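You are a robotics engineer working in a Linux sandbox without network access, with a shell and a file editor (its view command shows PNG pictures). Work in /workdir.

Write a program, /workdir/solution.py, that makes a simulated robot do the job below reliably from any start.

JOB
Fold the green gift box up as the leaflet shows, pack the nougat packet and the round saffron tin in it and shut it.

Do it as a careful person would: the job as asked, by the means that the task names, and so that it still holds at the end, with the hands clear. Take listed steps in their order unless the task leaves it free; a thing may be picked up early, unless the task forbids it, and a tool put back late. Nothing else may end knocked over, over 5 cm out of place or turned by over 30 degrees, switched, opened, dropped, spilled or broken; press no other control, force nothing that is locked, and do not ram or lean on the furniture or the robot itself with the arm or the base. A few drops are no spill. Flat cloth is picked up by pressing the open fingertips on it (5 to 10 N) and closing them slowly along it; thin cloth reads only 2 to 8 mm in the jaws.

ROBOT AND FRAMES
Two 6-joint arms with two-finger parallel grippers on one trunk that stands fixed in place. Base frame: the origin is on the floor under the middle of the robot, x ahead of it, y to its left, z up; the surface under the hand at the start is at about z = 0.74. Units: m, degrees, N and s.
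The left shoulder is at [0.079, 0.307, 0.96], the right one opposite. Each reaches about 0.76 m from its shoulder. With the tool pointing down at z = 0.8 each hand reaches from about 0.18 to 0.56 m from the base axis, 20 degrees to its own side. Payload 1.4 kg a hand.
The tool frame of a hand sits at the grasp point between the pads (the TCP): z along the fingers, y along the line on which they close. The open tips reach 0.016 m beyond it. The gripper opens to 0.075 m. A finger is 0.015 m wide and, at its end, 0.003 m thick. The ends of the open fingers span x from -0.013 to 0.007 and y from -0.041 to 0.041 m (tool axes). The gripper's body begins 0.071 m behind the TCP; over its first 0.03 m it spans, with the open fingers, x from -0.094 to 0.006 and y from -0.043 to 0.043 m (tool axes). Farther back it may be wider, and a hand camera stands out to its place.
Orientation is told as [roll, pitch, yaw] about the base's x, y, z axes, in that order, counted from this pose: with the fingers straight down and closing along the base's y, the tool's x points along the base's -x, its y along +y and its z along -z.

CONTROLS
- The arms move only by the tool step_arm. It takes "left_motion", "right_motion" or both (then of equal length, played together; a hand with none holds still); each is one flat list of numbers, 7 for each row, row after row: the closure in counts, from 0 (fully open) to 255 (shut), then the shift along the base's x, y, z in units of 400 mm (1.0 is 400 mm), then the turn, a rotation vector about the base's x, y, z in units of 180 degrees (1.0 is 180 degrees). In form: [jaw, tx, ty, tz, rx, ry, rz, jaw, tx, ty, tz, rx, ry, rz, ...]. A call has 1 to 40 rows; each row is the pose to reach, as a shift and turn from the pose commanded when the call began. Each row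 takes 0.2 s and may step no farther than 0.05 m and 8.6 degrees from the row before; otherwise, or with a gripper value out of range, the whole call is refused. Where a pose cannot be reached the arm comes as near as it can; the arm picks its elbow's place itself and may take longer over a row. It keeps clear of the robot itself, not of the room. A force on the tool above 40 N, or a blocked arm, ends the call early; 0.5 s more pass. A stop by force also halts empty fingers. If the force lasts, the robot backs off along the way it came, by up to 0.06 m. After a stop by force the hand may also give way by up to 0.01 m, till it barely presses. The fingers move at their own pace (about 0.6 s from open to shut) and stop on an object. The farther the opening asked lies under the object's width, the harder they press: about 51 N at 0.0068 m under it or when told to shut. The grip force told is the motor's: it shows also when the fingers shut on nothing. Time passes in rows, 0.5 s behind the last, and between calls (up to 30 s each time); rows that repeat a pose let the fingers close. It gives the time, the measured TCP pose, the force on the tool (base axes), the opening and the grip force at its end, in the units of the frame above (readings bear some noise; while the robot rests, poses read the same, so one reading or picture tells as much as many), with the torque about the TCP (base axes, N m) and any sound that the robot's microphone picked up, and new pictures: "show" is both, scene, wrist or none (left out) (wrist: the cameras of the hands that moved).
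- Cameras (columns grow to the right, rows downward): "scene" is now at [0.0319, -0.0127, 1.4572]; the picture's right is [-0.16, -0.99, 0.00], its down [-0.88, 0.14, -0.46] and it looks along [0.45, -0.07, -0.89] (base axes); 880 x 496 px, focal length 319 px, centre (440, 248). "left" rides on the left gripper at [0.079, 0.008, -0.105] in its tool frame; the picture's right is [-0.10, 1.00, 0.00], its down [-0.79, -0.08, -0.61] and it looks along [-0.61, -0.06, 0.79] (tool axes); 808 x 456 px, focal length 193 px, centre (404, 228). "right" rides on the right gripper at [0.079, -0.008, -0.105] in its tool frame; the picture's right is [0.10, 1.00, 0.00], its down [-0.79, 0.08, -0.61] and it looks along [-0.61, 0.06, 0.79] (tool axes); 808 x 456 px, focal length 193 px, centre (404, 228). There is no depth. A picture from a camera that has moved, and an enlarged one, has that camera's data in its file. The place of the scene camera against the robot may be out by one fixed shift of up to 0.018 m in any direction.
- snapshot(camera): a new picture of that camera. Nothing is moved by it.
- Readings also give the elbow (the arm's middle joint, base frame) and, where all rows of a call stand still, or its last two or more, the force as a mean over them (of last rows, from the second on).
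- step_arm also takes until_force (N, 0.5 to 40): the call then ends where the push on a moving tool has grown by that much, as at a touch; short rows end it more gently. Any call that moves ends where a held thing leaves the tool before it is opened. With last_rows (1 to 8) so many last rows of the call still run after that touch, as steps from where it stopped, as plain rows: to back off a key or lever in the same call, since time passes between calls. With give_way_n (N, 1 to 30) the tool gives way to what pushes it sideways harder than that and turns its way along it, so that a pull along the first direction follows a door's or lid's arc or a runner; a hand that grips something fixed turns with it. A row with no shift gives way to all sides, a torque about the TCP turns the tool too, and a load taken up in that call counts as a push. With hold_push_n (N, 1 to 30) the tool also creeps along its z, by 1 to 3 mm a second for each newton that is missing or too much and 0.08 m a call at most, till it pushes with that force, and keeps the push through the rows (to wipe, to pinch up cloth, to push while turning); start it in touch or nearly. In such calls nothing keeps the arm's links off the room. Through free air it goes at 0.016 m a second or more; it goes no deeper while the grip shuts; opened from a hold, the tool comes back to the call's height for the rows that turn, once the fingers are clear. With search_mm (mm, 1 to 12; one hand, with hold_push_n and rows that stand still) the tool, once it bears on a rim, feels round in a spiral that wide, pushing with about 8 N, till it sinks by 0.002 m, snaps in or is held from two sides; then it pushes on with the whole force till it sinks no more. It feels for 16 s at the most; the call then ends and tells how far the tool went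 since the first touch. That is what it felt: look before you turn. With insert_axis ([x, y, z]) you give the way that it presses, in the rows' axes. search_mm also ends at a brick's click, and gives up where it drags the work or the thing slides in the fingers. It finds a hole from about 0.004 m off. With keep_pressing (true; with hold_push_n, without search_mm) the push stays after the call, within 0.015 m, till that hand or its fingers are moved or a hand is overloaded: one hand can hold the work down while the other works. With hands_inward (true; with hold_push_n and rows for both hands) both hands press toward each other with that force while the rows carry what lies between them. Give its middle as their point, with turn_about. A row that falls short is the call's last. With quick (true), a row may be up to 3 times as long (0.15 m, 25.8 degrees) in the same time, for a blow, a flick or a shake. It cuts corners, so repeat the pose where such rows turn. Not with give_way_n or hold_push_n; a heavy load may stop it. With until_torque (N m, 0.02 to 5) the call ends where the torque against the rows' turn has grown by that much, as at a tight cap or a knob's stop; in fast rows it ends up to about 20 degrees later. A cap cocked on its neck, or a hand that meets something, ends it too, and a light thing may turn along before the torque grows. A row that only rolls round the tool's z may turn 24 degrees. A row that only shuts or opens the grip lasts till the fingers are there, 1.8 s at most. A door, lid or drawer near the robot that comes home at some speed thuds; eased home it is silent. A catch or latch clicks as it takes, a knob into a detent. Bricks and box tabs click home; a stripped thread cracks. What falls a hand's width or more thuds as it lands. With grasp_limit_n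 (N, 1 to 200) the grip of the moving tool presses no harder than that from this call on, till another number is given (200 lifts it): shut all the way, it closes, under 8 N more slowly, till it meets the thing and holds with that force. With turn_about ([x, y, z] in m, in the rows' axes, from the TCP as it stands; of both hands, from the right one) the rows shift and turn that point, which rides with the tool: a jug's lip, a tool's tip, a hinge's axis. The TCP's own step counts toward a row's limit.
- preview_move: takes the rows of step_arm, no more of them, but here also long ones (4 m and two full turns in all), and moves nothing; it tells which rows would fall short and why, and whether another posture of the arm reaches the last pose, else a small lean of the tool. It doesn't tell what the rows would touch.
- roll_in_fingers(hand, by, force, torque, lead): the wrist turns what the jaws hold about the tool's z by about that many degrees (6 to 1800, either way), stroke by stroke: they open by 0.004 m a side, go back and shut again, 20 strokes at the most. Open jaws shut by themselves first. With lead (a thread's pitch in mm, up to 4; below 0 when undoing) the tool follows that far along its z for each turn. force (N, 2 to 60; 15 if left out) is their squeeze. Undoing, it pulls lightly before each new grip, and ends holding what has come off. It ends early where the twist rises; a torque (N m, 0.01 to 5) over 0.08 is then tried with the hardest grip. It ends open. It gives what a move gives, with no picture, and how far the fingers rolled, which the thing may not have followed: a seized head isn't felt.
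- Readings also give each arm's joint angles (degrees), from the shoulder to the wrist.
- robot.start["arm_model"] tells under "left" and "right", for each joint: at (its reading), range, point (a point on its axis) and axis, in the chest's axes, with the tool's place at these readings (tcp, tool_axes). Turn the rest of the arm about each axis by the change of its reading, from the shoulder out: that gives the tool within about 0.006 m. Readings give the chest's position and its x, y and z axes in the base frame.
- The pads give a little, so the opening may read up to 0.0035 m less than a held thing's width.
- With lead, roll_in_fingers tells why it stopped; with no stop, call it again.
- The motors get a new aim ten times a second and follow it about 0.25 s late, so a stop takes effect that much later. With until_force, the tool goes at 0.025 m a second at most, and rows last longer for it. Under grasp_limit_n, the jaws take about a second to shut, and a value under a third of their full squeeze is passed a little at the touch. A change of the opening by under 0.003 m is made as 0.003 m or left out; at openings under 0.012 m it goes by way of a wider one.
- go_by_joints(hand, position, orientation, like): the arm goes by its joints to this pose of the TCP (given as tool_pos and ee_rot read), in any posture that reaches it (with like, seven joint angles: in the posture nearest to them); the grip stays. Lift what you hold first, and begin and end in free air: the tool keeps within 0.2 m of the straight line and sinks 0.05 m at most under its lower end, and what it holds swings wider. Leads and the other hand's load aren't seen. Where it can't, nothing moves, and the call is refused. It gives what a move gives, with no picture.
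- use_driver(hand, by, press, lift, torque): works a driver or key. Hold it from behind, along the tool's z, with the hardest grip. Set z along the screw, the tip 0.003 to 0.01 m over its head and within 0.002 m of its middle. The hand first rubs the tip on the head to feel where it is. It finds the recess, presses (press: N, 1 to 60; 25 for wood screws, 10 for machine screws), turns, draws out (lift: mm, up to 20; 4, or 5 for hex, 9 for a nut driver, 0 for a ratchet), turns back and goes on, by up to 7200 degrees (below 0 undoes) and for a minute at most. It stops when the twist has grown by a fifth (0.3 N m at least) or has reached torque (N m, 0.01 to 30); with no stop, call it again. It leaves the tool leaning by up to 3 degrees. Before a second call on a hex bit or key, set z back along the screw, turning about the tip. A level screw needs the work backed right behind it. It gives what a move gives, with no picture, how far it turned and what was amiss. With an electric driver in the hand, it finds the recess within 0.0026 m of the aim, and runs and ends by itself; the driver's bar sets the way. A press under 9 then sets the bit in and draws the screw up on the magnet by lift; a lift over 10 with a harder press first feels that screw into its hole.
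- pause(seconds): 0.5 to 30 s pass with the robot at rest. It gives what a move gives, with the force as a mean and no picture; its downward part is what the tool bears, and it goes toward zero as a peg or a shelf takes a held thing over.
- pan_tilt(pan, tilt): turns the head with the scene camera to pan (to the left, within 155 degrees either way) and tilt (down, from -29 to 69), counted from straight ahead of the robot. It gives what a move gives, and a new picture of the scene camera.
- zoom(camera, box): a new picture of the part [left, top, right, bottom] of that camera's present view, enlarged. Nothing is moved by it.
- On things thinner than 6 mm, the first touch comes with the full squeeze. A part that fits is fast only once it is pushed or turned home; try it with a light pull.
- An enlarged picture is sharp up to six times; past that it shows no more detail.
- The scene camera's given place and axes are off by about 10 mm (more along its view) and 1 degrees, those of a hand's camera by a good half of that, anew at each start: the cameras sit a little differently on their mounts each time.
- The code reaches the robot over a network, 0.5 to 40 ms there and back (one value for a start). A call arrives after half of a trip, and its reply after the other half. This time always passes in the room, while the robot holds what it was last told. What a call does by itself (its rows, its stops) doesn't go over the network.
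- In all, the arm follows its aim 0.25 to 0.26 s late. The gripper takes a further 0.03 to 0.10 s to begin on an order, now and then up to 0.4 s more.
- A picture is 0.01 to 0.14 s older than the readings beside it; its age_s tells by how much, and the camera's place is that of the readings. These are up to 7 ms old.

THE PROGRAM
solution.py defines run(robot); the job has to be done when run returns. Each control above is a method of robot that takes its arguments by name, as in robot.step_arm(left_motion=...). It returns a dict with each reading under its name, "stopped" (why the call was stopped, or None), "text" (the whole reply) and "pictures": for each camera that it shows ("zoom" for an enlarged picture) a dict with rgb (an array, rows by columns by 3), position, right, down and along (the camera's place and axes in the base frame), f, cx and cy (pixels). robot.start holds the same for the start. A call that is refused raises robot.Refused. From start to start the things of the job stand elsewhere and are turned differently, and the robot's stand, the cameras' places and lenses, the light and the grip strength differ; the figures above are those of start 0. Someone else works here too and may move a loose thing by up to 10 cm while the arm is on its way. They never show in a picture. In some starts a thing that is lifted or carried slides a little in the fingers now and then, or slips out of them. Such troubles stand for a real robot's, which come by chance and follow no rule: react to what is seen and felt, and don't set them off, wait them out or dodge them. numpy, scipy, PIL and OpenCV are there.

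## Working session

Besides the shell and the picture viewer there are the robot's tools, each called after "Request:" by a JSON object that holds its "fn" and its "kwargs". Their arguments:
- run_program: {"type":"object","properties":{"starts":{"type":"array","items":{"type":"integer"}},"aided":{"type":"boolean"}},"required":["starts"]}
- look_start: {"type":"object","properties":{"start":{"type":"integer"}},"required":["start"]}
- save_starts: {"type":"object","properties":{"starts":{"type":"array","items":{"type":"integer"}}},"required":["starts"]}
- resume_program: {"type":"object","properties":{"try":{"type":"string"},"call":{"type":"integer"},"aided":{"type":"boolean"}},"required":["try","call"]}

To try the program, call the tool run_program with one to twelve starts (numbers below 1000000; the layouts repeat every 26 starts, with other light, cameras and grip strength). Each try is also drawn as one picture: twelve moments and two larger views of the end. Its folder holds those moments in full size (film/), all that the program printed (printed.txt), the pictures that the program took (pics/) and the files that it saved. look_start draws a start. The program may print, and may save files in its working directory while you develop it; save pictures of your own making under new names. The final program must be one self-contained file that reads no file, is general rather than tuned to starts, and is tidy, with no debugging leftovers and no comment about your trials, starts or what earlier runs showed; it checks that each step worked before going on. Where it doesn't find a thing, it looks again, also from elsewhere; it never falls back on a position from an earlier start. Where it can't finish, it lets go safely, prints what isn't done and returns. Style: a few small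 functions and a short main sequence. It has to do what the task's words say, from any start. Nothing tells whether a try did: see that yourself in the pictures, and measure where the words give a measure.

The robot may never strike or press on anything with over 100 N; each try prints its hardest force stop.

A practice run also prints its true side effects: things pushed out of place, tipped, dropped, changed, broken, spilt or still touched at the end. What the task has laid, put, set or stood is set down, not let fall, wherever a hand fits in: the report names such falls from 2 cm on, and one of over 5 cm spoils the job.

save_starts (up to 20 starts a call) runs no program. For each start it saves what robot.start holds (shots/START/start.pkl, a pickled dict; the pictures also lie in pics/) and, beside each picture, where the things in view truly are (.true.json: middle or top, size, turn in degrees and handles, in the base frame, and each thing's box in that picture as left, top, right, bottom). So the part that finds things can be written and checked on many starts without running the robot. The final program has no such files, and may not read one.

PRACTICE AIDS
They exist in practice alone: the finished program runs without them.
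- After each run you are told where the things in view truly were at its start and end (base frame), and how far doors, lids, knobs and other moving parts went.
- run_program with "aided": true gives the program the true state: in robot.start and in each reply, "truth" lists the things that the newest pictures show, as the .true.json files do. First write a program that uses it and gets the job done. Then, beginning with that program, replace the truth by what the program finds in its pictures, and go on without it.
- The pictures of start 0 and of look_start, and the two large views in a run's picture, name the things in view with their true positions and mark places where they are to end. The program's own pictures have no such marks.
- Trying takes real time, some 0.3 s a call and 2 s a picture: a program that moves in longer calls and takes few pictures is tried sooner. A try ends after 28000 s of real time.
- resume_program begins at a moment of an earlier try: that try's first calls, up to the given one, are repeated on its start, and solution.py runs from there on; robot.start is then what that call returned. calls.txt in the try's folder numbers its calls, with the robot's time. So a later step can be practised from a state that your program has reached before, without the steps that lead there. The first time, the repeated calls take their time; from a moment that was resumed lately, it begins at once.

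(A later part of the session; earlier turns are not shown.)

Request:
{"fn": "run_program", "kwargs": {"starts": [18,4,10,31,34,41,47,52], "aided": true}}

```text
start 18: the program ran to its end; ended at 1009 s after 475 calls; force stops 0; side effects: none; picture: runs/132_start18/film.png
truly, at the start (base frame, m): green gift box middle [0.392, 0.163, 0.741], turned -89.0 degrees; nougat packet middle [0.411, -0.302, 0.756], turned -174.0 degrees; green gift box inside top [0.396, 0.163, 0.743], turned -89.0 degrees; round saffron tin middle [0.401, -0.21, 0.756], turned -174.0 degrees; green gift box front wall middle [0.307, 0.162, 0.741], turned to 0.0 degrees (shut 90.0, open 0.0); green gift box right front ear middle [0.309, 0.047, 0.741], turned to -0.0 degrees (shut 90.0, open 0.0); green gift box right outer wall middle [0.394, 0.04, 0.741], turned to -0.0 degrees (shut 90.0, open 0.0); green gift box left front ear middle [0.306, 0.276, 0.741], turned to -0.0 degrees (shut 90.0, open 0.0); green gift box right wall top middle [0.394, 0.007, 0.741], turned to 0.0 degrees (shut 90.0, open 0.0); green gift box left outer wall middle [0.391, 0.286, 0.741], turned to -0.0 degrees (shut 90.0, open 0.0); green gift box back wall middle [0.478, 0.164, 0.741], turned to -0.0 degrees (shut 90.0, open 0.0); green gift box right inner wall middle [0.395, -0.025, 0.741], turned to 0.0 degrees (shut 90.0, open 0.0); green gift box right back ear middle [0.479, 0.049, 0.741], turned to 0.0 degrees (shut 90.0, open 0.0); green gift box left wall top middle [0.39, 0.319, 0.741], turned to 0.0 degrees (shut 90.0, open 0.0); green gift box left back ear middle [0.475, 0.279, 0.741], turned to 0.0 degrees (shut 90.0, open 0.0); green gift box left inner wall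 middle [0.39, 0.351, 0.741], turned to 0.0 degrees (shut 90.0, open 0.0)
truly, at the end (base frame, m): green gift box middle [0.401, 0.122, 0.741], turned -95.0 degrees; sweets board middle [0.406, -0.254, 0.744], turned -174.0 degrees; green gift box left wall top middle [0.408, 0.211, 0.801], turned to 79.7 degrees (shut 90.0, open 0.0); green gift box right wall top middle [0.393, 0.032, 0.801], turned to 80.0 degrees (shut 90.0, open 0.0); green gift box left front ear middle [0.376, 0.214, 0.77], turned to 89.5 degrees (shut 90.0, open 0.0); green gift box left outer wall middle [0.408, 0.215, 0.771], turned to 89.6 degrees (shut 90.0, open 0.0); green gift box left inner wall middle [0.408, 0.208, 0.773], turned to 99.5 degrees (shut 90.0, open 0.0); green gift box right outer wall middle [0.393, 0.028, 0.771], turned to 89.6 degrees (shut 90.0, open 0.0); green gift box left lid wing middle [0.408, 0.201, 0.777], turned to 95.6 degrees (shut 90.0, open 0.0); green gift box right front ear middle [0.361, 0.034, 0.77], turned to 89.5 degrees (shut 90.0, open 0.0); green gift box right inner wall middle [0.393, 0.035, 0.773], turned to 99.2 degrees (shut 90.0, open 0.0); green gift box right lid wing middle [0.395, 0.045, 0.777], turned to 103.3 degrees (shut 90.0, open 0.0); green gift box lid middle [0.401, 0.122, 0.798], turned to 91.5 degrees (shut 90.0, open 0.0); green gift box front wall middle [0.344, 0.126, 0.771], turned to 89.3 degrees (shut 90.0, open 0.0); green gift box tuck flap middle [0.347, 0.126, 0.77], turned to 88.0 degrees (shut 90.0, open 0.0); green gift box back wall middle [0.456, 0.117, 0.771], turned to 90.9 degrees (shut 90.0, open 0.0)
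truly, parts that move: green gift box front wall turns from 90 (shut) to 0 (open) degrees: 0 at the start, 0 to 159.8 on the way, 89.3 at the end; green gift box right front ear turns from 90 (shut) to 0 (open) degrees: -0 at the start, -74 to 154.9 on the way, 89.5 at the end; green gift box right outer wall turns from 90 (shut) to 0 (open) degrees: -0 at the start, -1.6 to 90.4 on the way, 89.6 at the end; green gift box left front ear turns from 90 (shut) to 0 (open) degrees: -0 at the start, -74 to 157.4 on the way, 89.5 at the end; green gift box right wall top turns from 90 (shut) to 0 (open) degrees: 0 at the start, -0.1 to 94.7 on the way, 80 at the end; green gift box left outer wall turns from 90 (shut) to 0 (open) degrees: -0 at the start, -2 to 90.4 on the way, 89.6 at the end; green gift box back wall turns from 90 (shut) to 0 (open) degrees: -0 at the start, -0 to 162.4 on the way, 90.9 at the end; green gift box right inner wall turns from 90 (shut) to 0 (open) degrees: 0 at the start, 0 to 109.9 on the way, 99.2 at the end
done

start 4: the program ran to its end; ended at 1058 s after 455 calls; force stops 0; side effects: none; picture: runs/132_start4/film.png
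truly, at the start (base frame, m): green gift box middle [0.295, 0.1, 0.741], turned -90.0 degrees; nougat packet middle [0.39, -0.328, 0.756], turned -135.0 degrees; green gift box inside top [0.299, 0.1, 0.743], turned -90.0 degrees; round saffron tin middle [0.325, -0.262, 0.756], turned -135.0 degrees; green gift box front wall middle [0.209, 0.1, 0.741], turned to 0.0 degrees (shut 90.0, open 0.0); green gift box right outer wall middle [0.295, -0.023, 0.741], turned to -0.0 degrees (shut 90.0, open 0.0); green gift box right front ear middle [0.21, -0.015, 0.741], turned to -0.0 degrees (shut 90.0, open 0.0); green gift box back wall middle [0.381, 0.1, 0.741], turned to -0.0 degrees (shut 90.0, open 0.0); green gift box right wall top middle [0.295, -0.056, 0.741], turned to 0.0 degrees (shut 90.0, open 0.0); green gift box left front ear middle [0.21, 0.215, 0.741], turned to -0.0 degrees (shut 90.0, open 0.0); green gift box left outer wall middle [0.295, 0.223, 0.741], turned to -0.0 degrees (shut 90.0, open 0.0); green gift box right back ear middle [0.38, -0.015, 0.741], turned to 0.0 degrees (shut 90.0, open 0.0); green gift box right inner wall middle [0.295, -0.088, 0.741], turned to 0.0 degrees (shut 90.0, open 0.0); green gift box left back ear middle [0.38, 0.215, 0.741], turned to 0.0 degrees (shut 90.0, open 0.0); green gift box left wall top middle [0.295, 0.256, 0.741], turned to 0.0 degrees (shut 90.0, open 0.0); green gift box lid middle [0.466, 0.1, 0.741], turned to -0.0 degrees (shut 90.0, open 0.0)
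truly, at the end (base frame, m): green gift box middle [0.395, 0.086, 0.741], turned -92.0 degrees; nougat packet middle [0.405, 0.117, 0.751], turned -180.0 degrees; green gift box inside top [0.399, 0.086, 0.743], turned -92.0 degrees; round saffron tin middle [0.325, -0.262, 0.756], turned -135.0 degrees; green gift box right lid wing middle [0.47, -0.02, 0.852], turned to -3.9 degrees (shut 90.0, open 0.0); green gift box right wall top middle [0.392, -0.004, 0.801], turned to 79.4 degrees (shut 90.0, open 0.0); sweets board middle [0.356, -0.294, 0.744], turned -135.0 degrees; green gift box right outer wall middle [0.392, -0.008, 0.771], turned to 89.6 degrees (shut 90.0, open 0.0); green gift box right front ear middle [0.36, -0.003, 0.77], turned to 89.5 degrees (shut 90.0, open 0.0); green gift box right inner wall middle [0.392, 0.0, 0.773], turned to 99.8 degrees (shut 90.0, open 0.0); green gift box left lid wing middle [0.476, 0.187, 0.853], turned to 0.4 degrees (shut 90.0, open 0.0); green gift box left wall top middle [0.398, 0.176, 0.801], turned to 80.9 degrees (shut 90.0, open 0.0); green gift box left outer wall middle [0.398, 0.179, 0.771], turned to 89.6 degrees (shut 90.0, open 0.0); green gift box left front ear middle [0.366, 0.177, 0.77], turned to 89.5 degrees (shut 90.0, open 0.0); green gift box left inner wall middle [0.398, 0.172, 0.773], turned to 98.3 degrees (shut 90.0, open 0.0); green gift box tuck flap middle [0.501, 0.082, 0.927], turned to -0.1 degrees (shut 90.0, open 0.0)
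truly, parts that move: green gift box front wall turns from 90 (shut) to 0 (open) degrees: 0 at the start, 0 to 158.5 on the way, 89.2 at the end; green gift box right outer wall turns from 90 (shut) to 0 (open) degrees: -0 at the start, -2.1 to 90.6 on the way, 89.6 at the end; green gift box right front ear turns from 90 (shut) to 0 (open) degrees: -0 at the start, -69.9 to 156.1 on the way, 89.5 at the end; green gift box back wall turns from 90 (shut) to 0 (open) degrees: -0 at the start, -0 to 162.1 on the way, 89 at the end; green gift box right wall top turns from 90 (shut) to 0 (open) degrees: 0 at the start, -0.1 to 95.6 on the way, 79.4 at the end; green gift box left front ear turns from 90 (shut) to 0 (open) degrees: -0 at the start, -69.9 to 157 on the way, 89.5 at the end; green gift box left outer wall turns from 90 (shut) to 0 (open) degrees: -0 at the start, -1.4 to 90.6 on the way, 89.6 at the end; green gift box right back ear turns from 90 (shut) to 0 (open) degrees: 0 at the start, -77.4 to 156.8 on the way, 89.5 at the end
Interrupted: the hand has lost sight of the saffron tin
Interrupted: the hand has lost sight of the saffron tin
Interrupted: the hand has lost sight of the saffron tin
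Interrupted: the hand has lost sight of the saffron tin
Interrupted: the hand has lost sight of the saffron tin
Interrupted: the hand has lost sight of the saffron tin
FAILED tin: a step failed 6 times ['f:1473']

start 10: the program ran to its end; ended at 820 s after 327 calls; force stops 0; side effects: none; picture: runs/132_start10/film.png
truly, at the start (base frame, m): green gift box middle [0.445, 0.25, 0.741], turned -90.0 degrees; nougat packet middle [0.529, -0.126, 0.756], turned 44.0 degrees; green gift box inside top [0.449, 0.25, 0.743], turned -90.0 degrees; round saffron tin middle [0.593, -0.193, 0.756], turned 44.0 degrees; green gift box front wall middle [0.359, 0.25, 0.741], turned to 0.0 degrees (shut 90.0, open 0.0); green gift box right front ear middle [0.36, 0.135, 0.741], turned to -0.0 degrees (shut 90.0, open 0.0); green gift box right outer wall middle [0.445, 0.127, 0.741], turned to -0.0 degrees (shut 90.0, open 0.0); green gift box right wall top middle [0.445, 0.094, 0.741], turned to 0.0 degrees (shut 90.0, open 0.0); green gift box right inner wall middle [0.445, 0.062, 0.741], turned to 0.0 degrees (shut 90.0, open 0.0); green gift box left front ear middle [0.36, 0.365, 0.741], turned to -0.0 degrees (shut 90.0, open 0.0); green gift box right back ear middle [0.53, 0.135, 0.741], turned to 0.0 degrees (shut 90.0, open 0.0); green gift box back wall middle [0.531, 0.25, 0.741], turned to -0.0 degrees (shut 90.0, open 0.0); green gift box left outer wall middle [0.445, 0.373, 0.741], turned to -0.0 degrees (shut 90.0, open 0.0); green gift box left wall top middle [0.445, 0.406, 0.741], turned to 0.0 degrees (shut 90.0, open 0.0); green gift box left back ear middle [0.53, 0.365, 0.741], turned to 0.0 degrees (shut 90.0,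 open 0.0); green gift box left inner wall middle [0.445, 0.438, 0.741], turned to 0.0 degrees (shut 90.0, open 0.0)
truly, at the end (base frame, m): green gift box middle [0.385, 0.131, 0.741], turned -89.0 degrees; nougat packet middle [0.529, -0.126, 0.756], turned 44.0 degrees; green gift box inside top [0.389, 0.131, 0.743], turned -89.0 degrees; round saffron tin middle [0.593, -0.193, 0.756], turned 44.0 degrees; green gift box left inner wall middle [0.38, 0.319, 0.743], turned to 0.8 degrees (shut 90.0, open 0.0); green gift box right inner wall middle [0.39, -0.057, 0.742], turned to 0.0 degrees (shut 90.0, open 0.0); green gift box left wall top middle [0.381, 0.287, 0.742], turned to 1.1 degrees (shut 90.0, open 0.0); green gift box left lid wing middle [0.485, 0.237, 0.845], turned to 0.4 degrees (shut 90.0, open 0.0); green gift box right wall top middle [0.389, -0.025, 0.742], turned to 1.0 degrees (shut 90.0, open 0.0); green gift box left front ear middle [0.342, 0.223, 0.776], turned to 82.1 degrees (shut 90.0, open 0.0); green gift box right lid wing middle [0.491, 0.03, 0.844], turned to -4.0 degrees (shut 90.0, open 0.0); green gift box right front ear middle [0.344, 0.028, 0.775], turned to 60.6 degrees (shut 90.0, open 0.0); green gift box left outer wall middle [0.382, 0.254, 0.742], turned to 0.0 degrees (shut 90.0, open 0.0); green gift box left back ear middle [0.422, 0.225, 0.775], turned to 82.2 degrees (shut 90.0, open 0.0); green gift box right outer wall middle [0.388, 0.008, 0.742], turned to 0.1 degrees (shut 90.0, open 0.0); green gift box right back ear middle [0.427, 0.039, 0.775], turned to 83.5 degrees (shut 90.0, open 0.0)
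truly, parts that move: green gift box front wall turns from 90 (shut) to 0 (open) degrees: 0 at the start, 0 to 155.9 on the way, 73.3 at the end; green gift box right front ear turns from 90 (shut) to 0 (open) degrees: -0 at the start, -61.8 to 142.1 on the way, 60.6 at the end; green gift box right outer wall turns from 90 (shut) to 0 (open) degrees: -0 at the start, -0 to 0.5 on the way, 0.1 at the end; green gift box right wall top turns from 90 (shut) to 0 (open) degrees: 0 at the start, -0.1 to 1.3 on the way, 1 at the end; green gift box right inner wall turns from 90 (shut) to 0 (open) degrees: 0 at the start, 0 to 0.1 on the way, 0 at the end; green gift box left front ear turns from 90 (shut) to 0 (open) degrees: -0 at the start, -61.8 to 157.2 on the way, 82.1 at the end; green gift box right back ear turns from 90 (shut) to 0 (open) degrees: 0 at the start, -78.3 to 160.4 on the way, 83.5 at the end; green gift box back wall turns from 90 (shut) to 0 (open) degrees: -0 at the start, -0 to 162.4 on the way, 75.3 at the end
FAILED earsr: a step failed 6 times ['f:1473']

start 31: the program ran to its end; ended at 1142 s after 528 calls; force stops 1, the hardest at 40 N; side effects: none; picture: runs/132_start31/film.png
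truly, at the start (base frame, m): green gift box middle [0.395, 0.25, 0.741], turned -90.0 degrees; nougat packet middle [0.516, -0.189, 0.756], turned -166.0 degrees; green gift box inside top [0.399, 0.25, 0.743], turned -90.0 degrees; round saffron tin middle [0.492, -0.099, 0.756], turned -166.0 degrees; green gift box front wall middle [0.309, 0.25, 0.741], turned to 0.0 degrees (shut 90.0, open 0.0); green gift box right front ear middle [0.31, 0.135, 0.741], turned to -0.0 degrees (shut 90.0, open 0.0); green gift box right outer wall middle [0.395, 0.127, 0.741], turned to -0.0 degrees (shut 90.0, open 0.0); green gift box right wall top middle [0.395, 0.094, 0.741], turned to 0.0 degrees (shut 90.0, open 0.0); green gift box left front ear middle [0.31, 0.365, 0.741], turned to -0.0 degrees (shut 90.0, open 0.0); green gift box back wall middle [0.481, 0.25, 0.741], turned to -0.0 degrees (shut 90.0, open 0.0); green gift box left outer wall middle [0.395, 0.373, 0.741], turned to -0.0 degrees (shut 90.0, open 0.0); green gift box right inner wall middle [0.395, 0.062, 0.741], turned to 0.0 degrees (shut 90.0, open 0.0); green gift box right back ear middle [0.48, 0.135, 0.741], turned to 0.0 degrees (shut 90.0, open 0.0); green gift box left wall top middle [0.395, 0.406, 0.741], turned to 0.0 degrees (shut 90.0, open 0.0); green gift box left back ear middle [0.48, 0.365, 0.741], turned to 0.0 degrees (shut 90.0, open 0.0); green gift box left inner wall middle [0.395, 0.438, 0.741], turned to 0.0 degrees (shut 90.0, open 0.0)
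truly, at the end (base frame, m): green gift box middle [0.406, 0.121, 0.741], turned -91.0 degrees; green gift box left wall top middle [0.409, 0.212, 0.801], turned to 79.7 degrees (shut 90.0, open 0.0); green gift box right wall top middle [0.404, 0.031, 0.801], turned to 78.2 degrees (shut 90.0, open 0.0); sweets board middle [0.504, -0.145, 0.744], turned -166.0 degrees; green gift box left front ear middle [0.377, 0.212, 0.77], turned to 89.5 degrees (shut 90.0, open 0.0); green gift box left outer wall middle [0.409, 0.215, 0.771], turned to 89.6 degrees (shut 90.0, open 0.0); green gift box left inner wall middle [0.409, 0.208, 0.773], turned to 99.5 degrees (shut 90.0, open 0.0); green gift box right front ear middle [0.372, 0.032, 0.77], turned to 89.5 degrees (shut 90.0, open 0.0); green gift box right outer wall middle [0.404, 0.028, 0.771], turned to 89.6 degrees (shut 90.0, open 0.0); green gift box left lid wing middle [0.409, 0.201, 0.777], turned to 96.5 degrees (shut 90.0, open 0.0); green gift box right inner wall middle [0.404, 0.035, 0.773], turned to 101.0 degrees (shut 90.0, open 0.0); green gift box right lid wing middle [0.405, 0.044, 0.777], turned to 103.3 degrees (shut 90.0, open 0.0); green gift box lid middle [0.407, 0.121, 0.798], turned to 91.5 degrees (shut 90.0, open 0.0); green gift box front wall middle [0.35, 0.123, 0.771], turned to 89.3 degrees (shut 90.0, open 0.0); green gift box tuck flap middle [0.353, 0.123, 0.77], turned to 88.0 degrees (shut 90.0, open 0.0); green gift box back wall middle [0.462, 0.12, 0.771], turned to 90.9 degrees (shut 90.0, open 0.0)
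truly, parts that move: green gift box front wall turns from 90 (shut) to 0 (open) degrees: 0 at the start, 0 to 161.3 on the way, 89.3 at the end; green gift box right front ear turns from 90 (shut) to 0 (open) degrees: -0 at the start, -78.9 to 141.8 on the way, 89.5 at the end; green gift box right outer wall turns from 90 (shut) to 0 (open) degrees: -0 at the start, -2 to 90.5 on the way, 89.6 at the end; green gift box right wall top turns from 90 (shut) to 0 (open) degrees: 0 at the start, -0.1 to 79.8 on the way, 78.2 at the end; green gift box left front ear turns from 90 (shut) to 0 (open) degrees: -0 at the start, -78.9 to 157.6 on the way, 89.5 at the end; green gift box back wall turns from 90 (shut) to 0 (open) degrees: -0 at the start, -0 to 162.4 on the way, 90.9 at the end; green gift box left outer wall turns from 90 (shut) to 0 (open) degrees: -0 at the start, -1.4 to 90.4 on the way, 89.6 at the end; green gift box right inner wall turns from 90 (shut) to 0 (open) degrees: 0 at the start, -0.9 to 112.5 on the way, 101 at the end
Interrupted: a move ended early: stopped in row 3 (left hand): the force on the tool passed its limit at 40 N (the readings are from after the stop); the commanded pose is now the measured one
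done

start 34: the program ran to its end; ended at 1111 s after 501 calls; force stops 0; side effects: none; picture: runs/132_start34/film.png
truly, at the start (base frame, m): green gift box middle [0.445, 0.2, 0.741], turned -90.0 degrees; nougat packet middle [0.455, -0.158, 0.756], turned -31.0 degrees; green gift box inside top [0.449, 0.2, 0.743], turned -90.0 degrees; round saffron tin middle [0.408, -0.238, 0.756], turned -31.0 degrees; green gift box left front ear middle [0.36, 0.315, 0.741], turned to -0.0 degrees (shut 90.0, open 0.0); green gift box left inner wall middle [0.445, 0.388, 0.741], turned to 0.0 degrees (shut 90.0, open 0.0); green gift box left wall top middle [0.445, 0.356, 0.741], turned to 0.0 degrees (shut 90.0, open 0.0); green gift box left outer wall middle [0.445, 0.323, 0.741], turned to -0.0 degrees (shut 90.0, open 0.0); sweets board middle [0.431, -0.199, 0.744], turned -31.0 degrees; green gift box front wall middle [0.359, 0.2, 0.741], turned to 0.0 degrees (shut 90.0, open 0.0); green gift box left back ear middle [0.53, 0.315, 0.741], turned to 0.0 degrees (shut 90.0, open 0.0)
truly, at the end (base frame, m): green gift box middle [0.402, -0.045, 0.747], turned -18.0 degrees; nougat packet middle [0.349, -0.017, 0.754], turned 72.0 degrees; green gift box inside top [0.404, -0.041, 0.749], turned -18.0 degrees; round saffron tin middle [0.404, -0.015, 0.756], turned 33.0 degrees; green gift box tuck flap middle [0.379, -0.093, 0.884], turned to -0.2 degrees (shut 90.0, open 0.0); green gift box lid middle [0.402, -0.032, 0.837], turned to 54.7 degrees (shut 90.0, open 0.0); green gift box front wall middle [0.383, -0.098, 0.777], turned to 90.4 degrees (shut 90.0, open 0.0); green gift box right lid wing middle [0.485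, -0.047, 0.86], turned to -82.6 degrees (shut 90.0, open 0.0); green gift box left lid wing middle [0.305, 0.003, 0.837], turned to -15.0 degrees (shut 90.0, open 0.0); green gift box right wall top middle [0.485, -0.072, 0.811], turned to 79.5 degrees (shut 90.0, open 0.0); green gift box left wall top middle [0.314, -0.015, 0.801], turned to 95.1 degrees (shut 90.0, open 0.0); sweets board middle [0.432, -0.202, 0.744], turned -32.0 degrees; green gift box right inner wall middle [0.483, -0.071, 0.783], turned to 99.7 degrees (shut 90.0, open 0.0); green gift box right outer wall middle [0.49, -0.074, 0.782], turned to 89.6 degrees (shut 90.0, open 0.0); green gift box left inner wall middle [0.319, -0.017, 0.772], turned to 84.9 degrees (shut 90.0, open 0.0); green gift box left outer wall middle [0.312, -0.015, 0.772], turned to 89.6 degrees (shut 90.0, open 0.0)
truly, parts that move: green gift box left front ear turns from 90 (shut) to 0 (open) degrees: -0 at the start, -64.8 to 156.8 on the way, 89.5 at the end; green gift box left inner wall turns from 90 (shut) to 0 (open) degrees: 0 at the start, 0 to 105.5 on the way, 84.9 at the end; green gift box left wall top turns from 90 (shut) to 0 (open) degrees: 0 at the start, -0.1 to 99.5 on the way, 95.1 at the end; green gift box left outer wall turns from 90 (shut) to 0 (open) degrees: -0 at the start, -0.9 to 90.4 on the way, 89.6 at the end; green gift box front wall turns from 90 (shut) to 0 (open) degrees: 0 at the start, 0 to 157.1 on the way, 90.4 at the end; green gift box left back ear turns from 90 (shut) to 0 (open) degrees: 0 at the start, -78.2 to 156.9 on the way, 89.5 at the end; green gift box right inner wall turns from 90 (shut) to 0 (open) degrees: 0 at the start, 0 to 107.4 on the way, 99.7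 at the end; green gift box right wall top turns from 90 (shut) to 0 (open) degrees: 0 at the start, -0.1 to 92.3 on the way, 79.5 at the end
Interrupted: the left hand has no hold of the card
Interrupted: the left hand has no hold of the card
Interrupted: the left hand has no hold of the card
Interrupted: the left hand has no hold of the card
Interrupted: the left hand has no hold of the card
Interrupted: the left hand has no hold of the card
FAILED shut: a step failed 6 times ['f:1473']

start 41: the program ran to its end; ended at 1173 s after 539 calls; force stops 0; side effects: none; picture: runs/132_start41/film.png
truly, at the start (base frame, m): green gift box middle [0.445, 0.15, 0.741], turned -90.0 degrees; nougat packet middle [0.539, -0.248, 0.756], turned 72.0 degrees; green gift box inside top [0.449, 0.15, 0.743], turned -90.0 degrees; round saffron tin middle [0.627, -0.277, 0.756], turned 72.0 degrees; green gift box front wall middle [0.359, 0.15, 0.741], turned to 0.0 degrees (shut 90.0, open 0.0); green gift box right front ear middle [0.36, 0.035, 0.741], turned to -0.0 degrees (shut 90.0, open 0.0); green gift box left front ear middle [0.36, 0.265, 0.741], turned to -0.0 degrees (shut 90.0, open 0.0); green gift box right outer wall middle [0.445, 0.027, 0.741], turned to -0.0 degrees (shut 90.0, open 0.0); green gift box right wall top middle [0.445, -0.006, 0.741], turned to 0.0 degrees (shut 90.0, open 0.0); green gift box right inner wall middle [0.445, -0.038, 0.741], turned to 0.0 degrees (shut 90.0, open 0.0); green gift box left outer wall middle [0.445, 0.273, 0.741], turned to -0.0 degrees (shut 90.0, open 0.0); green gift box back wall middle [0.531, 0.15, 0.741], turned to -0.0 degrees (shut 90.0, open 0.0); green gift box right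 back ear middle [0.53, 0.035, 0.741], turned to 0.0 degrees (shut 90.0, open 0.0); green gift box left wall top middle [0.445, 0.306, 0.741], turned to 0.0 degrees (shut 90.0, open 0.0); green gift box left inner wall middle [0.445, 0.338, 0.741], turned to 0.0 degrees (shut 90.0, open 0.0); green gift box left back ear middle [0.53, 0.265, 0.741], turned to 0.0 degrees (shut 90.0, open 0.0)
truly, at the end (base frame, m): green gift box middle [0.351, -0.03, 0.741], turned -30.0 degrees; nougat packet middle [0.311, -0.014, 0.751], turned 57.0 degrees; green gift box inside top [0.353, -0.027, 0.743], turned -30.0 degrees; round saffron tin middle [0.359, -0.067, 0.751], turned 133.0 degrees; green gift box tuck flap middle [0.348, -0.035, 0.922], turned to 1.3 degrees (shut 90.0, open 0.0); green gift box lid middle [0.367, -0.003, 0.85], turned to 25.1 degrees (shut 90.0, open 0.0); green gift box right wall top middle [0.429, -0.075, 0.801], turned to 80.7 degrees (shut 90.0, open 0.0); green gift box right lid wing middle [0.45, -0.03, 0.86], turned to -79.8 degrees (shut 90.0, open 0.0); green gift box front wall middle [0.323, -0.079, 0.771], turned to 89.6 degrees (shut 90.0, open 0.0); green gift box right inner wall middle [0.426, -0.073, 0.773], turned to 98.5 degrees (shut 90.0, open 0.0); green gift box right outer wall middle [0.432, -0.077, 0.771], turned to 89.6 degrees (shut 90.0, open 0.0); green gift box left lid wing middle [0.276, 0.047, 0.85], turned to 4.4 degrees (shut 90.0, open 0.0); green gift box left wall top middle [0.273, 0.015, 0.8], turned to 93.7 degrees (shut 90.0, open 0.0); green gift box left inner wall middle [0.276, 0.013, 0.771], turned to 85.6 degrees (shut 90.0, open 0.0); green gift box back wall middle [0.379, 0.018, 0.771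], turned to 91.3 degrees (shut 90.0, open 0.0); green gift box left outer wall middle [0.27, 0.017, 0.771], turned to 89.6 degrees (shut 90.0, open 0.0)
truly, parts that move: green gift box front wall turns from 90 (shut) to 0 (open) degrees: 0 at the start, 0 to 161.4 on the way, 89.6 at the end; green gift box right front ear turns from 90 (shut) to 0 (open) degrees: -0 at the start, -78.9 to 154.7 on the way, 89.5 at the end; green gift box left front ear turns from 90 (shut) to 0 (open) degrees: -0 at the start, -78.9 to 156.6 on the way, 89.5 at the end; green gift box right outer wall turns from 90 (shut) to 0 (open) degrees: -0 at the start, -1.3 to 90.4 on the way, 89.6 at the end; green gift box right wall top turns from 90 (shut) to 0 (open) degrees: 0 at the start, -0.1 to 97.1 on the way, 80.7 at the end; green gift box right inner wall turns from 90 (shut) to 0 (open) degrees: 0 at the start, 0 to 111 on the way, 98.5 at the end; green gift box left outer wall turns from 90 (shut) to 0 (open) degrees: -0 at the start, -1.5 to 90.4 on the way, 89.6 at the end; green gift box back wall turns from 90 (shut) to 0 (open) degrees: -0 at the start, -0 to 162.4 on the way, 91.3 at the end
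Interrupted: the right hand has no hold of the card
Interrupted: the right hand has no hold of the card
Interrupted: the left hand has no hold of the card
Interrupted: the left hand has no hold of the card
Interrupted: the left hand cannot reach [-56.  43.  96.]
Interrupted: the left hand cannot reach [-56.  43.  96.]
FAILED shut: a step failed 6 times ['f:1473']

start 47: the program ran to its end; ended at 1117 s after 520 calls; force stops 0; side effects: none; picture: runs/132_start47/film.png
truly, at the start (base frame, m): green gift box middle [0.445, 0.25, 0.741], turned -90.0 degrees; nougat packet middle [0.486, -0.131, 0.756], turned 55.0 degrees; green gift box inside top [0.449, 0.25, 0.743], turned -90.0 degrees; round saffron tin middle [0.562, -0.184, 0.756], turned 55.0 degrees; green gift box front wall middle [0.359, 0.25, 0.741], turned to 0.0 degrees (shut 90.0, open 0.0); green gift box right front ear middle [0.36, 0.135, 0.741], turned to -0.0 degrees (shut 90.0, open 0.0); green gift box left front ear middle [0.36, 0.365, 0.741], turned to -0.0 degrees (shut 90.0, open 0.0); green gift box right outer wall middle [0.445, 0.127, 0.741], turned to -0.0 degrees (shut 90.0, open 0.0); green gift box left outer wall middle [0.445, 0.373, 0.741], turned to -0.0 degrees (shut 90.0, open 0.0); green gift box right wall top middle [0.445, 0.094, 0.741], turned to 0.0 degrees (shut 90.0, open 0.0); green gift box left wall top middle [0.445, 0.406, 0.741], turned to 0.0 degrees (shut 90.0, open 0.0); green gift box back wall middle [0.531, 0.25, 0.741], turned to -0.0 degrees (shut 90.0, open 0.0); green gift box right inner wall middle [0.445, 0.062, 0.741], turned to 0.0 degrees (shut 90.0, open 0.0); green gift box left inner wall middle [0.445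, 0.438, 0.741], turned to 0.0 degrees (shut 90.0, open 0.0); green gift box right back ear middle [0.53, 0.135, 0.741], turned to 0.0 degrees (shut 90.0, open 0.0); green gift box left back ear middle [0.53, 0.365, 0.741], turned to 0.0 degrees (shut 90.0, open 0.0)
truly, at the end (base frame, m): nougat packet middle [0.272, 0.139, 0.073], turned -159.0 degrees; sweets board middle [0.526, -0.158, 0.744], turned 55.0 degrees
truly, parts that move: green gift box front wall turns from 90 (shut) to 0 (open) degrees: 0 at the start, 0 to 155.7 on the way, 89.8 at the end; green gift box right front ear turns from 90 (shut) to 0 (open) degrees: -0 at the start, -60.3 to 153.3 on the way, 89.5 at the end; green gift box left front ear turns from 90 (shut) to 0 (open) degrees: -0 at the start, -60.3 to 155.1 on the way, 89.5 at the end; green gift box right outer wall turns from 90 (shut) to 0 (open) degrees: -0 at the start, -1.9 to 90.5 on the way, 89.6 at the end; green gift box left outer wall turns from 90 (shut) to 0 (open) degrees: -0 at the start, -1.4 to 90.5 on the way, 89.6 at the end; green gift box right wall top turns from 90 (shut) to 0 (open) degrees: 0 at the start, -0.1 to 89.8 on the way, 79.7 at the end; green gift box left wall top turns from 90 (shut) to 0 (open) degrees: 0 at the start, -0.1 to 99.5 on the way, 80.3 at the end; green gift box back wall turns from 90 (shut) to 0 (open) degrees: -0 at the start, -0 to 162.1 on the way, 91 at the end
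Interrupted: the hand does not hold the saffron tin
Interrupted: the right hand has no hold of the card
Interrupted: the left hand has no hold of the card
Interrupted: the left hand has no hold of the card
FAILED shut: the box is not to be seen ['f:1473', 'until:1439', 'withdraw:776']

start 52: the program ran to its end; ended at 1026 s after 474 calls; force stops 0; side effects: none; picture: runs/132_start52/film.png
truly, at the start (base frame, m): green gift box middle [0.345, 0.05, 0.741], turned -90.0 degrees; nougat packet middle [0.385, -0.315, 0.756], turned -75.0 degrees; green gift box inside top [0.349, 0.05, 0.743], turned -90.0 degrees; round saffron tin middle [0.296, -0.338, 0.756], turned -75.0 degrees; green gift box front wall middle [0.259, 0.05, 0.741], turned to 0.0 degrees (shut 90.0, open 0.0); green gift box right front ear middle [0.26, -0.065, 0.741], turned to -0.0 degrees (shut 90.0, open 0.0); green gift box left front ear middle [0.26, 0.165, 0.741], turned to -0.0 degrees (shut 90.0, open 0.0); green gift box right outer wall middle [0.345, -0.073, 0.741], turned to -0.0 degrees (shut 90.0, open 0.0); green gift box left outer wall middle [0.345, 0.173, 0.741], turned to -0.0 degrees (shut 90.0, open 0.0); green gift box back wall middle [0.431, 0.05, 0.741], turned to -0.0 degrees (shut 90.0, open 0.0); green gift box right wall top middle [0.345, -0.106, 0.741], turned to 0.0 degrees (shut 90.0, open 0.0); green gift box right inner wall middle [0.345, -0.138, 0.741], turned to 0.0 degrees (shut 90.0, open 0.0); sweets board middle [0.339, -0.327, 0.744], turned -75.0 degrees; green gift box left wall top middle [0.345, 0.206, 0.741], turned to 0.0 degrees (shut 90.0, open 0.0); green gift box right back ear middle [0.43, -0.065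, 0.741], turned to 0.0 degrees (shut 90.0, open 0.0); green gift box left back ear middle [0.43, 0.165, 0.741], turned to 0.0 degrees (shut 90.0, open 0.0)
truly, at the end (base frame, m): green gift box middle [0.359, -0.008, 0.742], turned -75.0 degrees; nougat packet middle [0.353, 0.03, 0.752], turned 11.0 degrees; green gift box inside top [0.363, -0.007, 0.743], turned -75.0 degrees; round saffron tin middle [0.358, -0.034, 0.752], turned -140.0 degrees; green gift box right lid wing middle [0.423, -0.079, 0.859], turned to -83.2 degrees (shut 90.0, open 0.0); green gift box tuck flap middle [0.342, -0.013, 0.915], turned to 1.4 degrees (shut 90.0, open 0.0); green gift box right wall top middle [0.383, -0.095, 0.801], turned to 81.2 degrees (shut 90.0, open 0.0); green gift box lid middle [0.384, -0.001, 0.847], turned to 31.1 degrees (shut 90.0, open 0.0); green gift box right outer wall middle [0.384, -0.099, 0.771], turned to 89.6 degrees (shut 90.0, open 0.0); green gift box right inner wall middle [0.382, -0.092, 0.773], turned to 98.0 degrees (shut 90.0, open 0.0); green gift box front wall middle [0.304, -0.023, 0.771], turned to 89.5 degrees (shut 90.0, open 0.0); green gift box back wall middle [0.413, 0.006, 0.771], turned to 91.1 degrees (shut 90.0, open 0.0); sweets board middle [0.339, -0.327, 0.744], turned -75.0 degrees; green gift box left lid wing middle [0.357, 0.098, 0.847], turned to 1.2 degrees (shut 90.0, open 0.0); green gift box left wall top middle [0.336, 0.079, 0.8], turned to 95.0 degrees (shut 90.0, open 0.0); green gift box left inner wall middle [0.337, 0.076, 0.771], turned to 85.2 degrees (shut 90.0, open 0.0)
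truly, parts that move: green gift box front wall turns from 90 (shut) to 0 (open) degrees: 0 at the start, 0 to 159.7 on the way, 89.5 at the end; green gift box right front ear turns from 90 (shut) to 0 (open) degrees: -0 at the start, -74 to 155.4 on the way, 89.5 at the end; green gift box left front ear turns from 90 (shut) to 0 (open) degrees: -0 at the start, -74 to 156.4 on the way, 89.5 at the end; green gift box right outer wall turns from 90 (shut) to 0 (open) degrees: -0 at the start, -1.1 to 90.6 on the way, 89.6 at the end; green gift box left outer wall turns from 90 (shut) to 0 (open) degrees: -0 at the start, -1 to 90.5 on the way, 89.6 at the end; green gift box back wall turns from 90 (shut) to 0 (open) degrees: -0 at the start, -0 to 162.2 on the way, 91.1 at the end; green gift box right wall top turns from 90 (shut) to 0 (open) degrees: 0 at the start, -0.1 to 96.5 on the way, 81.2 at the end; green gift box right inner wall turns from 90 (shut) to 0 (open) degrees: 0 at the start, 0 to 99.6 on the way, 98 at the end
Interrupted: the left hand has no hold of the card
Interrupted: the box is not to be seen
FAILED shut: the box is not to be seen ['f:1473', 'until:1439', 'withdraw:776']
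```

```bash
cd /workdir; for r in 34 41 47 52 18 31; do echo "## $r"; sed -n '/^== tin/,$p' runs/132_start$r/log.txt | head -11 | cut -c1-170; done
```

```text
## 34
== tin 413 1201s
  measured 0 {'lid': -20} [-19.2]
T416 fold_wings  LID=-8 box(20,0,1)-1 | l(-2,-2,0) w3 F2
L419 fold_wings n210 moved(-3,-2)-0 LID=-2 box(8,1,2)-1 tilt 1 | l(-2,-1,-1) w2 F1
T422 flatten_wing  Rwg=21 box(19,13,1)1 | l(6,11,-3) w2 F6 r(-15,4,-7) w18 F6
T424 flatten_wing  Rwg=6 box(22,15,1)2 | l(8,12,-3) w2 F8 r(-7,11,-7) w39 F10
T426 flatten_wing  Rwg=-78 box(8,5,1)-1 | l(-3,0,-3) w2 F4 r(7,-2,-6) w49 F3
T428 flatten_wing  Rwg=-108 box(5,4,1)-1 | l(-8,-1,-4) w2 F4 r(14,5,-2) w28 F4
T431 flatten_wing  Rwg=-140 box(11,9,1)1 | l(-2,6,-4) w2 F4 r(7,9,-2) w8 F6
L435 fold_wings n202 moved(-1,12)6 Rwg=-140[170] box(8,0,0)0 | l(3,1,0) w40 F3 r(7,5,-4) w4 F5
  !437 ['stopped in row 4 (right hand): the held thing left the tool; the commanded pose is now the measured one']
## 41
== tin 417 1216s
  measured 0 {'lid': -20} [-19.2]
T420 fold_wings  LID=-8 box(3,0,1)-1 | l(-3,0,-1) w3 F2
L423 fold_wings n190 moved(-3,-1)-1 BW=91 LID=-1 box(-10,0,1)0 tilt 1 | l(-3,1,-4) w2 F2
T426 flatten_wing  Rwg=-1 box(4,9,1)2 | l(7,10,-5) w2 F2 r(-29,-3,-12) w17 F2
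T428 flatten_wing  box(1,4,1)1 | l(4,4,-4) w2 F2 r(-23,-4,-6) w39 F5
T430 flatten_wing  Rwg=-18 box(0,3,1)2 | l(2,3,-5) w2 F3 r(-12,-1,-3) w47 F5
T432 flatten_wing  box(-2,4,1)2 | l(-1,4,-5) w2 F7 r(-1,8,-4) w28 F9
T435 flatten_wing  Rwg=-13 box(-6,6,1)2 | l(-3,6,-6) w2 F2 r(-3,6,-5) w0 F5
TROUBLE the right hand has no hold of the card ['shut_lid:1391', 'fold_wings:1345', 'flatten_wing:1324']
L443 withdraw n235 moved(5,6)2 Rwg=-5 box(-10,1,0)-0 | 
## 47
== tin 436 1217s
L444 withdraw n225 moved(3,0)0 box(7,3,0)-0 | 
  measured 0 {'lid': -22} [-19.2]
T447 fold_wings  LID=-8 box(23,1,0)-0 | l(-1,-1,2) w3 F4
L450 fold_wings n190 moved(-3,-3)-0 BW=91 LID=0 box(7,3,1)-0 | l(-3,-1,-3) w2 F2
T453 flatten_wing  Rwg=-1 box(23,12,1)3 | l(9,7,-2) w2 F2 r(-25,-7,-7) w17 F3
T455 flatten_wing  box(21,8,1)2 | l(7,2,-2) w2 F4 r(-21,-8,-2) w39 F2
T457 flatten_wing  Rwg=-18 box(20,7,1)3 | l(4,2,-3) w2 F5 r(-11,-6,1) w50 F6
T459 flatten_wing  box(18,9,0)3 | l(2,3,-3) w2 F6 r(3,4,0) w28 F8
T462 flatten_wing  Rwg=-14 box(14,9,1)2 | l(0,4,-3) w2 F2 r(0,4,-2) w0 F6
TROUBLE the right hand has no hold of the card ['shut_lid:1391', 'fold_wings:1345', 'flatten_wing:1324']
## 52
== tin 420 1223s
  measured 0 {'lid': -20} [-19.1]
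T423 fold_wings  LID=-8 box(11,8,0)1 | l(-2,-1,-2) w3 F3
L426 fold_wings n188 moved(-2,-3)-0 LID=-2 box(0,10,2)1 tilt 2 | l(-3,-1,-3) w2 F2
T429 flatten_wing  LID=1 Rwg=22 box(11,23,1)3 tilt 1 | l(7,11,-5) w2 F6 r(-14,3,-8) w17 F5
T431 flatten_wing  Rwg=7 box(14,25,1)4 tilt 1 | l(8,12,-5) w2 F10 r(-6,10,-8) w39 F12
T433 flatten_wing  Rwg=-69 box(1,16,2)1 tilt 1 | l(-3,2,-4) w2 F4 r(14,3,-4) w47 F5
T435 flatten_wing  Rwg=-107 box(-5,13,1)1 | l(-9,0,-5) w2 F4 r(14,4,-2) w28 F6
T438 flatten_wing  Rwg=-140 box(1,17,1)3 | l(-4,6,-6) w2 F3 r(6,9,-3) w8 F6
L442 fold_wings n214 moved(-2,10)5 Rwg=-140[170] box(0,8,0)1 | l(1,-1,-1) w40 F3 r(6,4,-5) w8 F5
T445 flatten_wing  Lwg=4 box(4,-7,0)14 | l(-14,-4,-7) w17 F4 r(27,7,-5) w6 F4
## 18
== tin 408 1169s
  measured 0 {'lid': -20} [-18.7]
T411 fold_wings  LID=-10 box(8,-4,0)-0 | l(-3,-1,-1) w4 F2
L414 fold_wings n207 moved(-4,-1)-1 BW=91 LID=-1 box(-1,-3,1)0 | l(-3,0,-4) w2 F2
T417 flatten_wing  Rwg=41 | l(0,3,-4) w2 F3 r(-10,-2,-5) w17 F6
T419 flatten_wing  Rwg=70 | l(-2,0,-5) w2 F4 r(-14,-4,-5) w39 F4
T421 flatten_wing  Rwg=92 box(2,-1,1)0 | l(-3,-1,-4) w2 F3 r(-9,-5,-3) w49 F4
T423 flatten_wing  Rwg=132 box(2,-2,0)0 | l(-4,-1,-4) w2 F5 r(2,-1,-2) w28 F5
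T426 flatten_wing  Rwg=172 box(0,3,1)-1 | l(-4,3,-4) w2 F2 r(-2,5,-1) w4 F6
L430 fold_wings n203 moved(2,11)-2 box(-1,-3,0)-0 | l(1,1,-1) w40 F3 r(-1,2,-3) w4 F6
T433 flatten_wing  Lwg=43 | l(-6,-1,-5) w16 F6 r(5,2,-2) w5 F9
## 31
== tin 461 1335s
  measured 0 {'lid': -20} [-18.8]
T464 fold_wings  LID=-7 box(16,0,0)1 | l(-3,-1,-3) w3 F3
L467 fold_wings n179 moved(-6,0)0 BW=91 LID=-1 box(5,0,1)-1 tilt 1 | l(-5,1,-5) w2 F1
T470 flatten_wing  Rwg=37 box(8,3,1)-1 | l(-1,4,-6) w2 F2 r(-7,-2,-3) w16 F6
T472 flatten_wing  Rwg=69 box(8,3,1)-1 | l(-2,2,-6) w2 F3 r(-12,-4,-1) w39 F3
T474 flatten_wing  Rwg=92 box(9,2,1)0 | l(-3,1,-6) w2 F3 r(-8,-6,1) w50 F5
T476 flatten_wing  Rwg=133 box(7,1,0)0 | l(-6,1,-7) w2 F7 r(3,-1,2) w29 F5
T479 flatten_wing  LID=2 Rwg=172 box(7,6,1)-1 | l(-4,5,-7) w2 F2 r(-1,4,2) w4 F7
L483 fold_wings n207 moved(4,11)-2 box(5,0,0)-0 | l(1,2,-3) w40 F4 r(0,3,2) w4 F6
T486 flatten_wing  Lwg=40 box(6,2,0)1 | l(-7,0,-7) w17 F7 r(5,2,2) w4 F7
```

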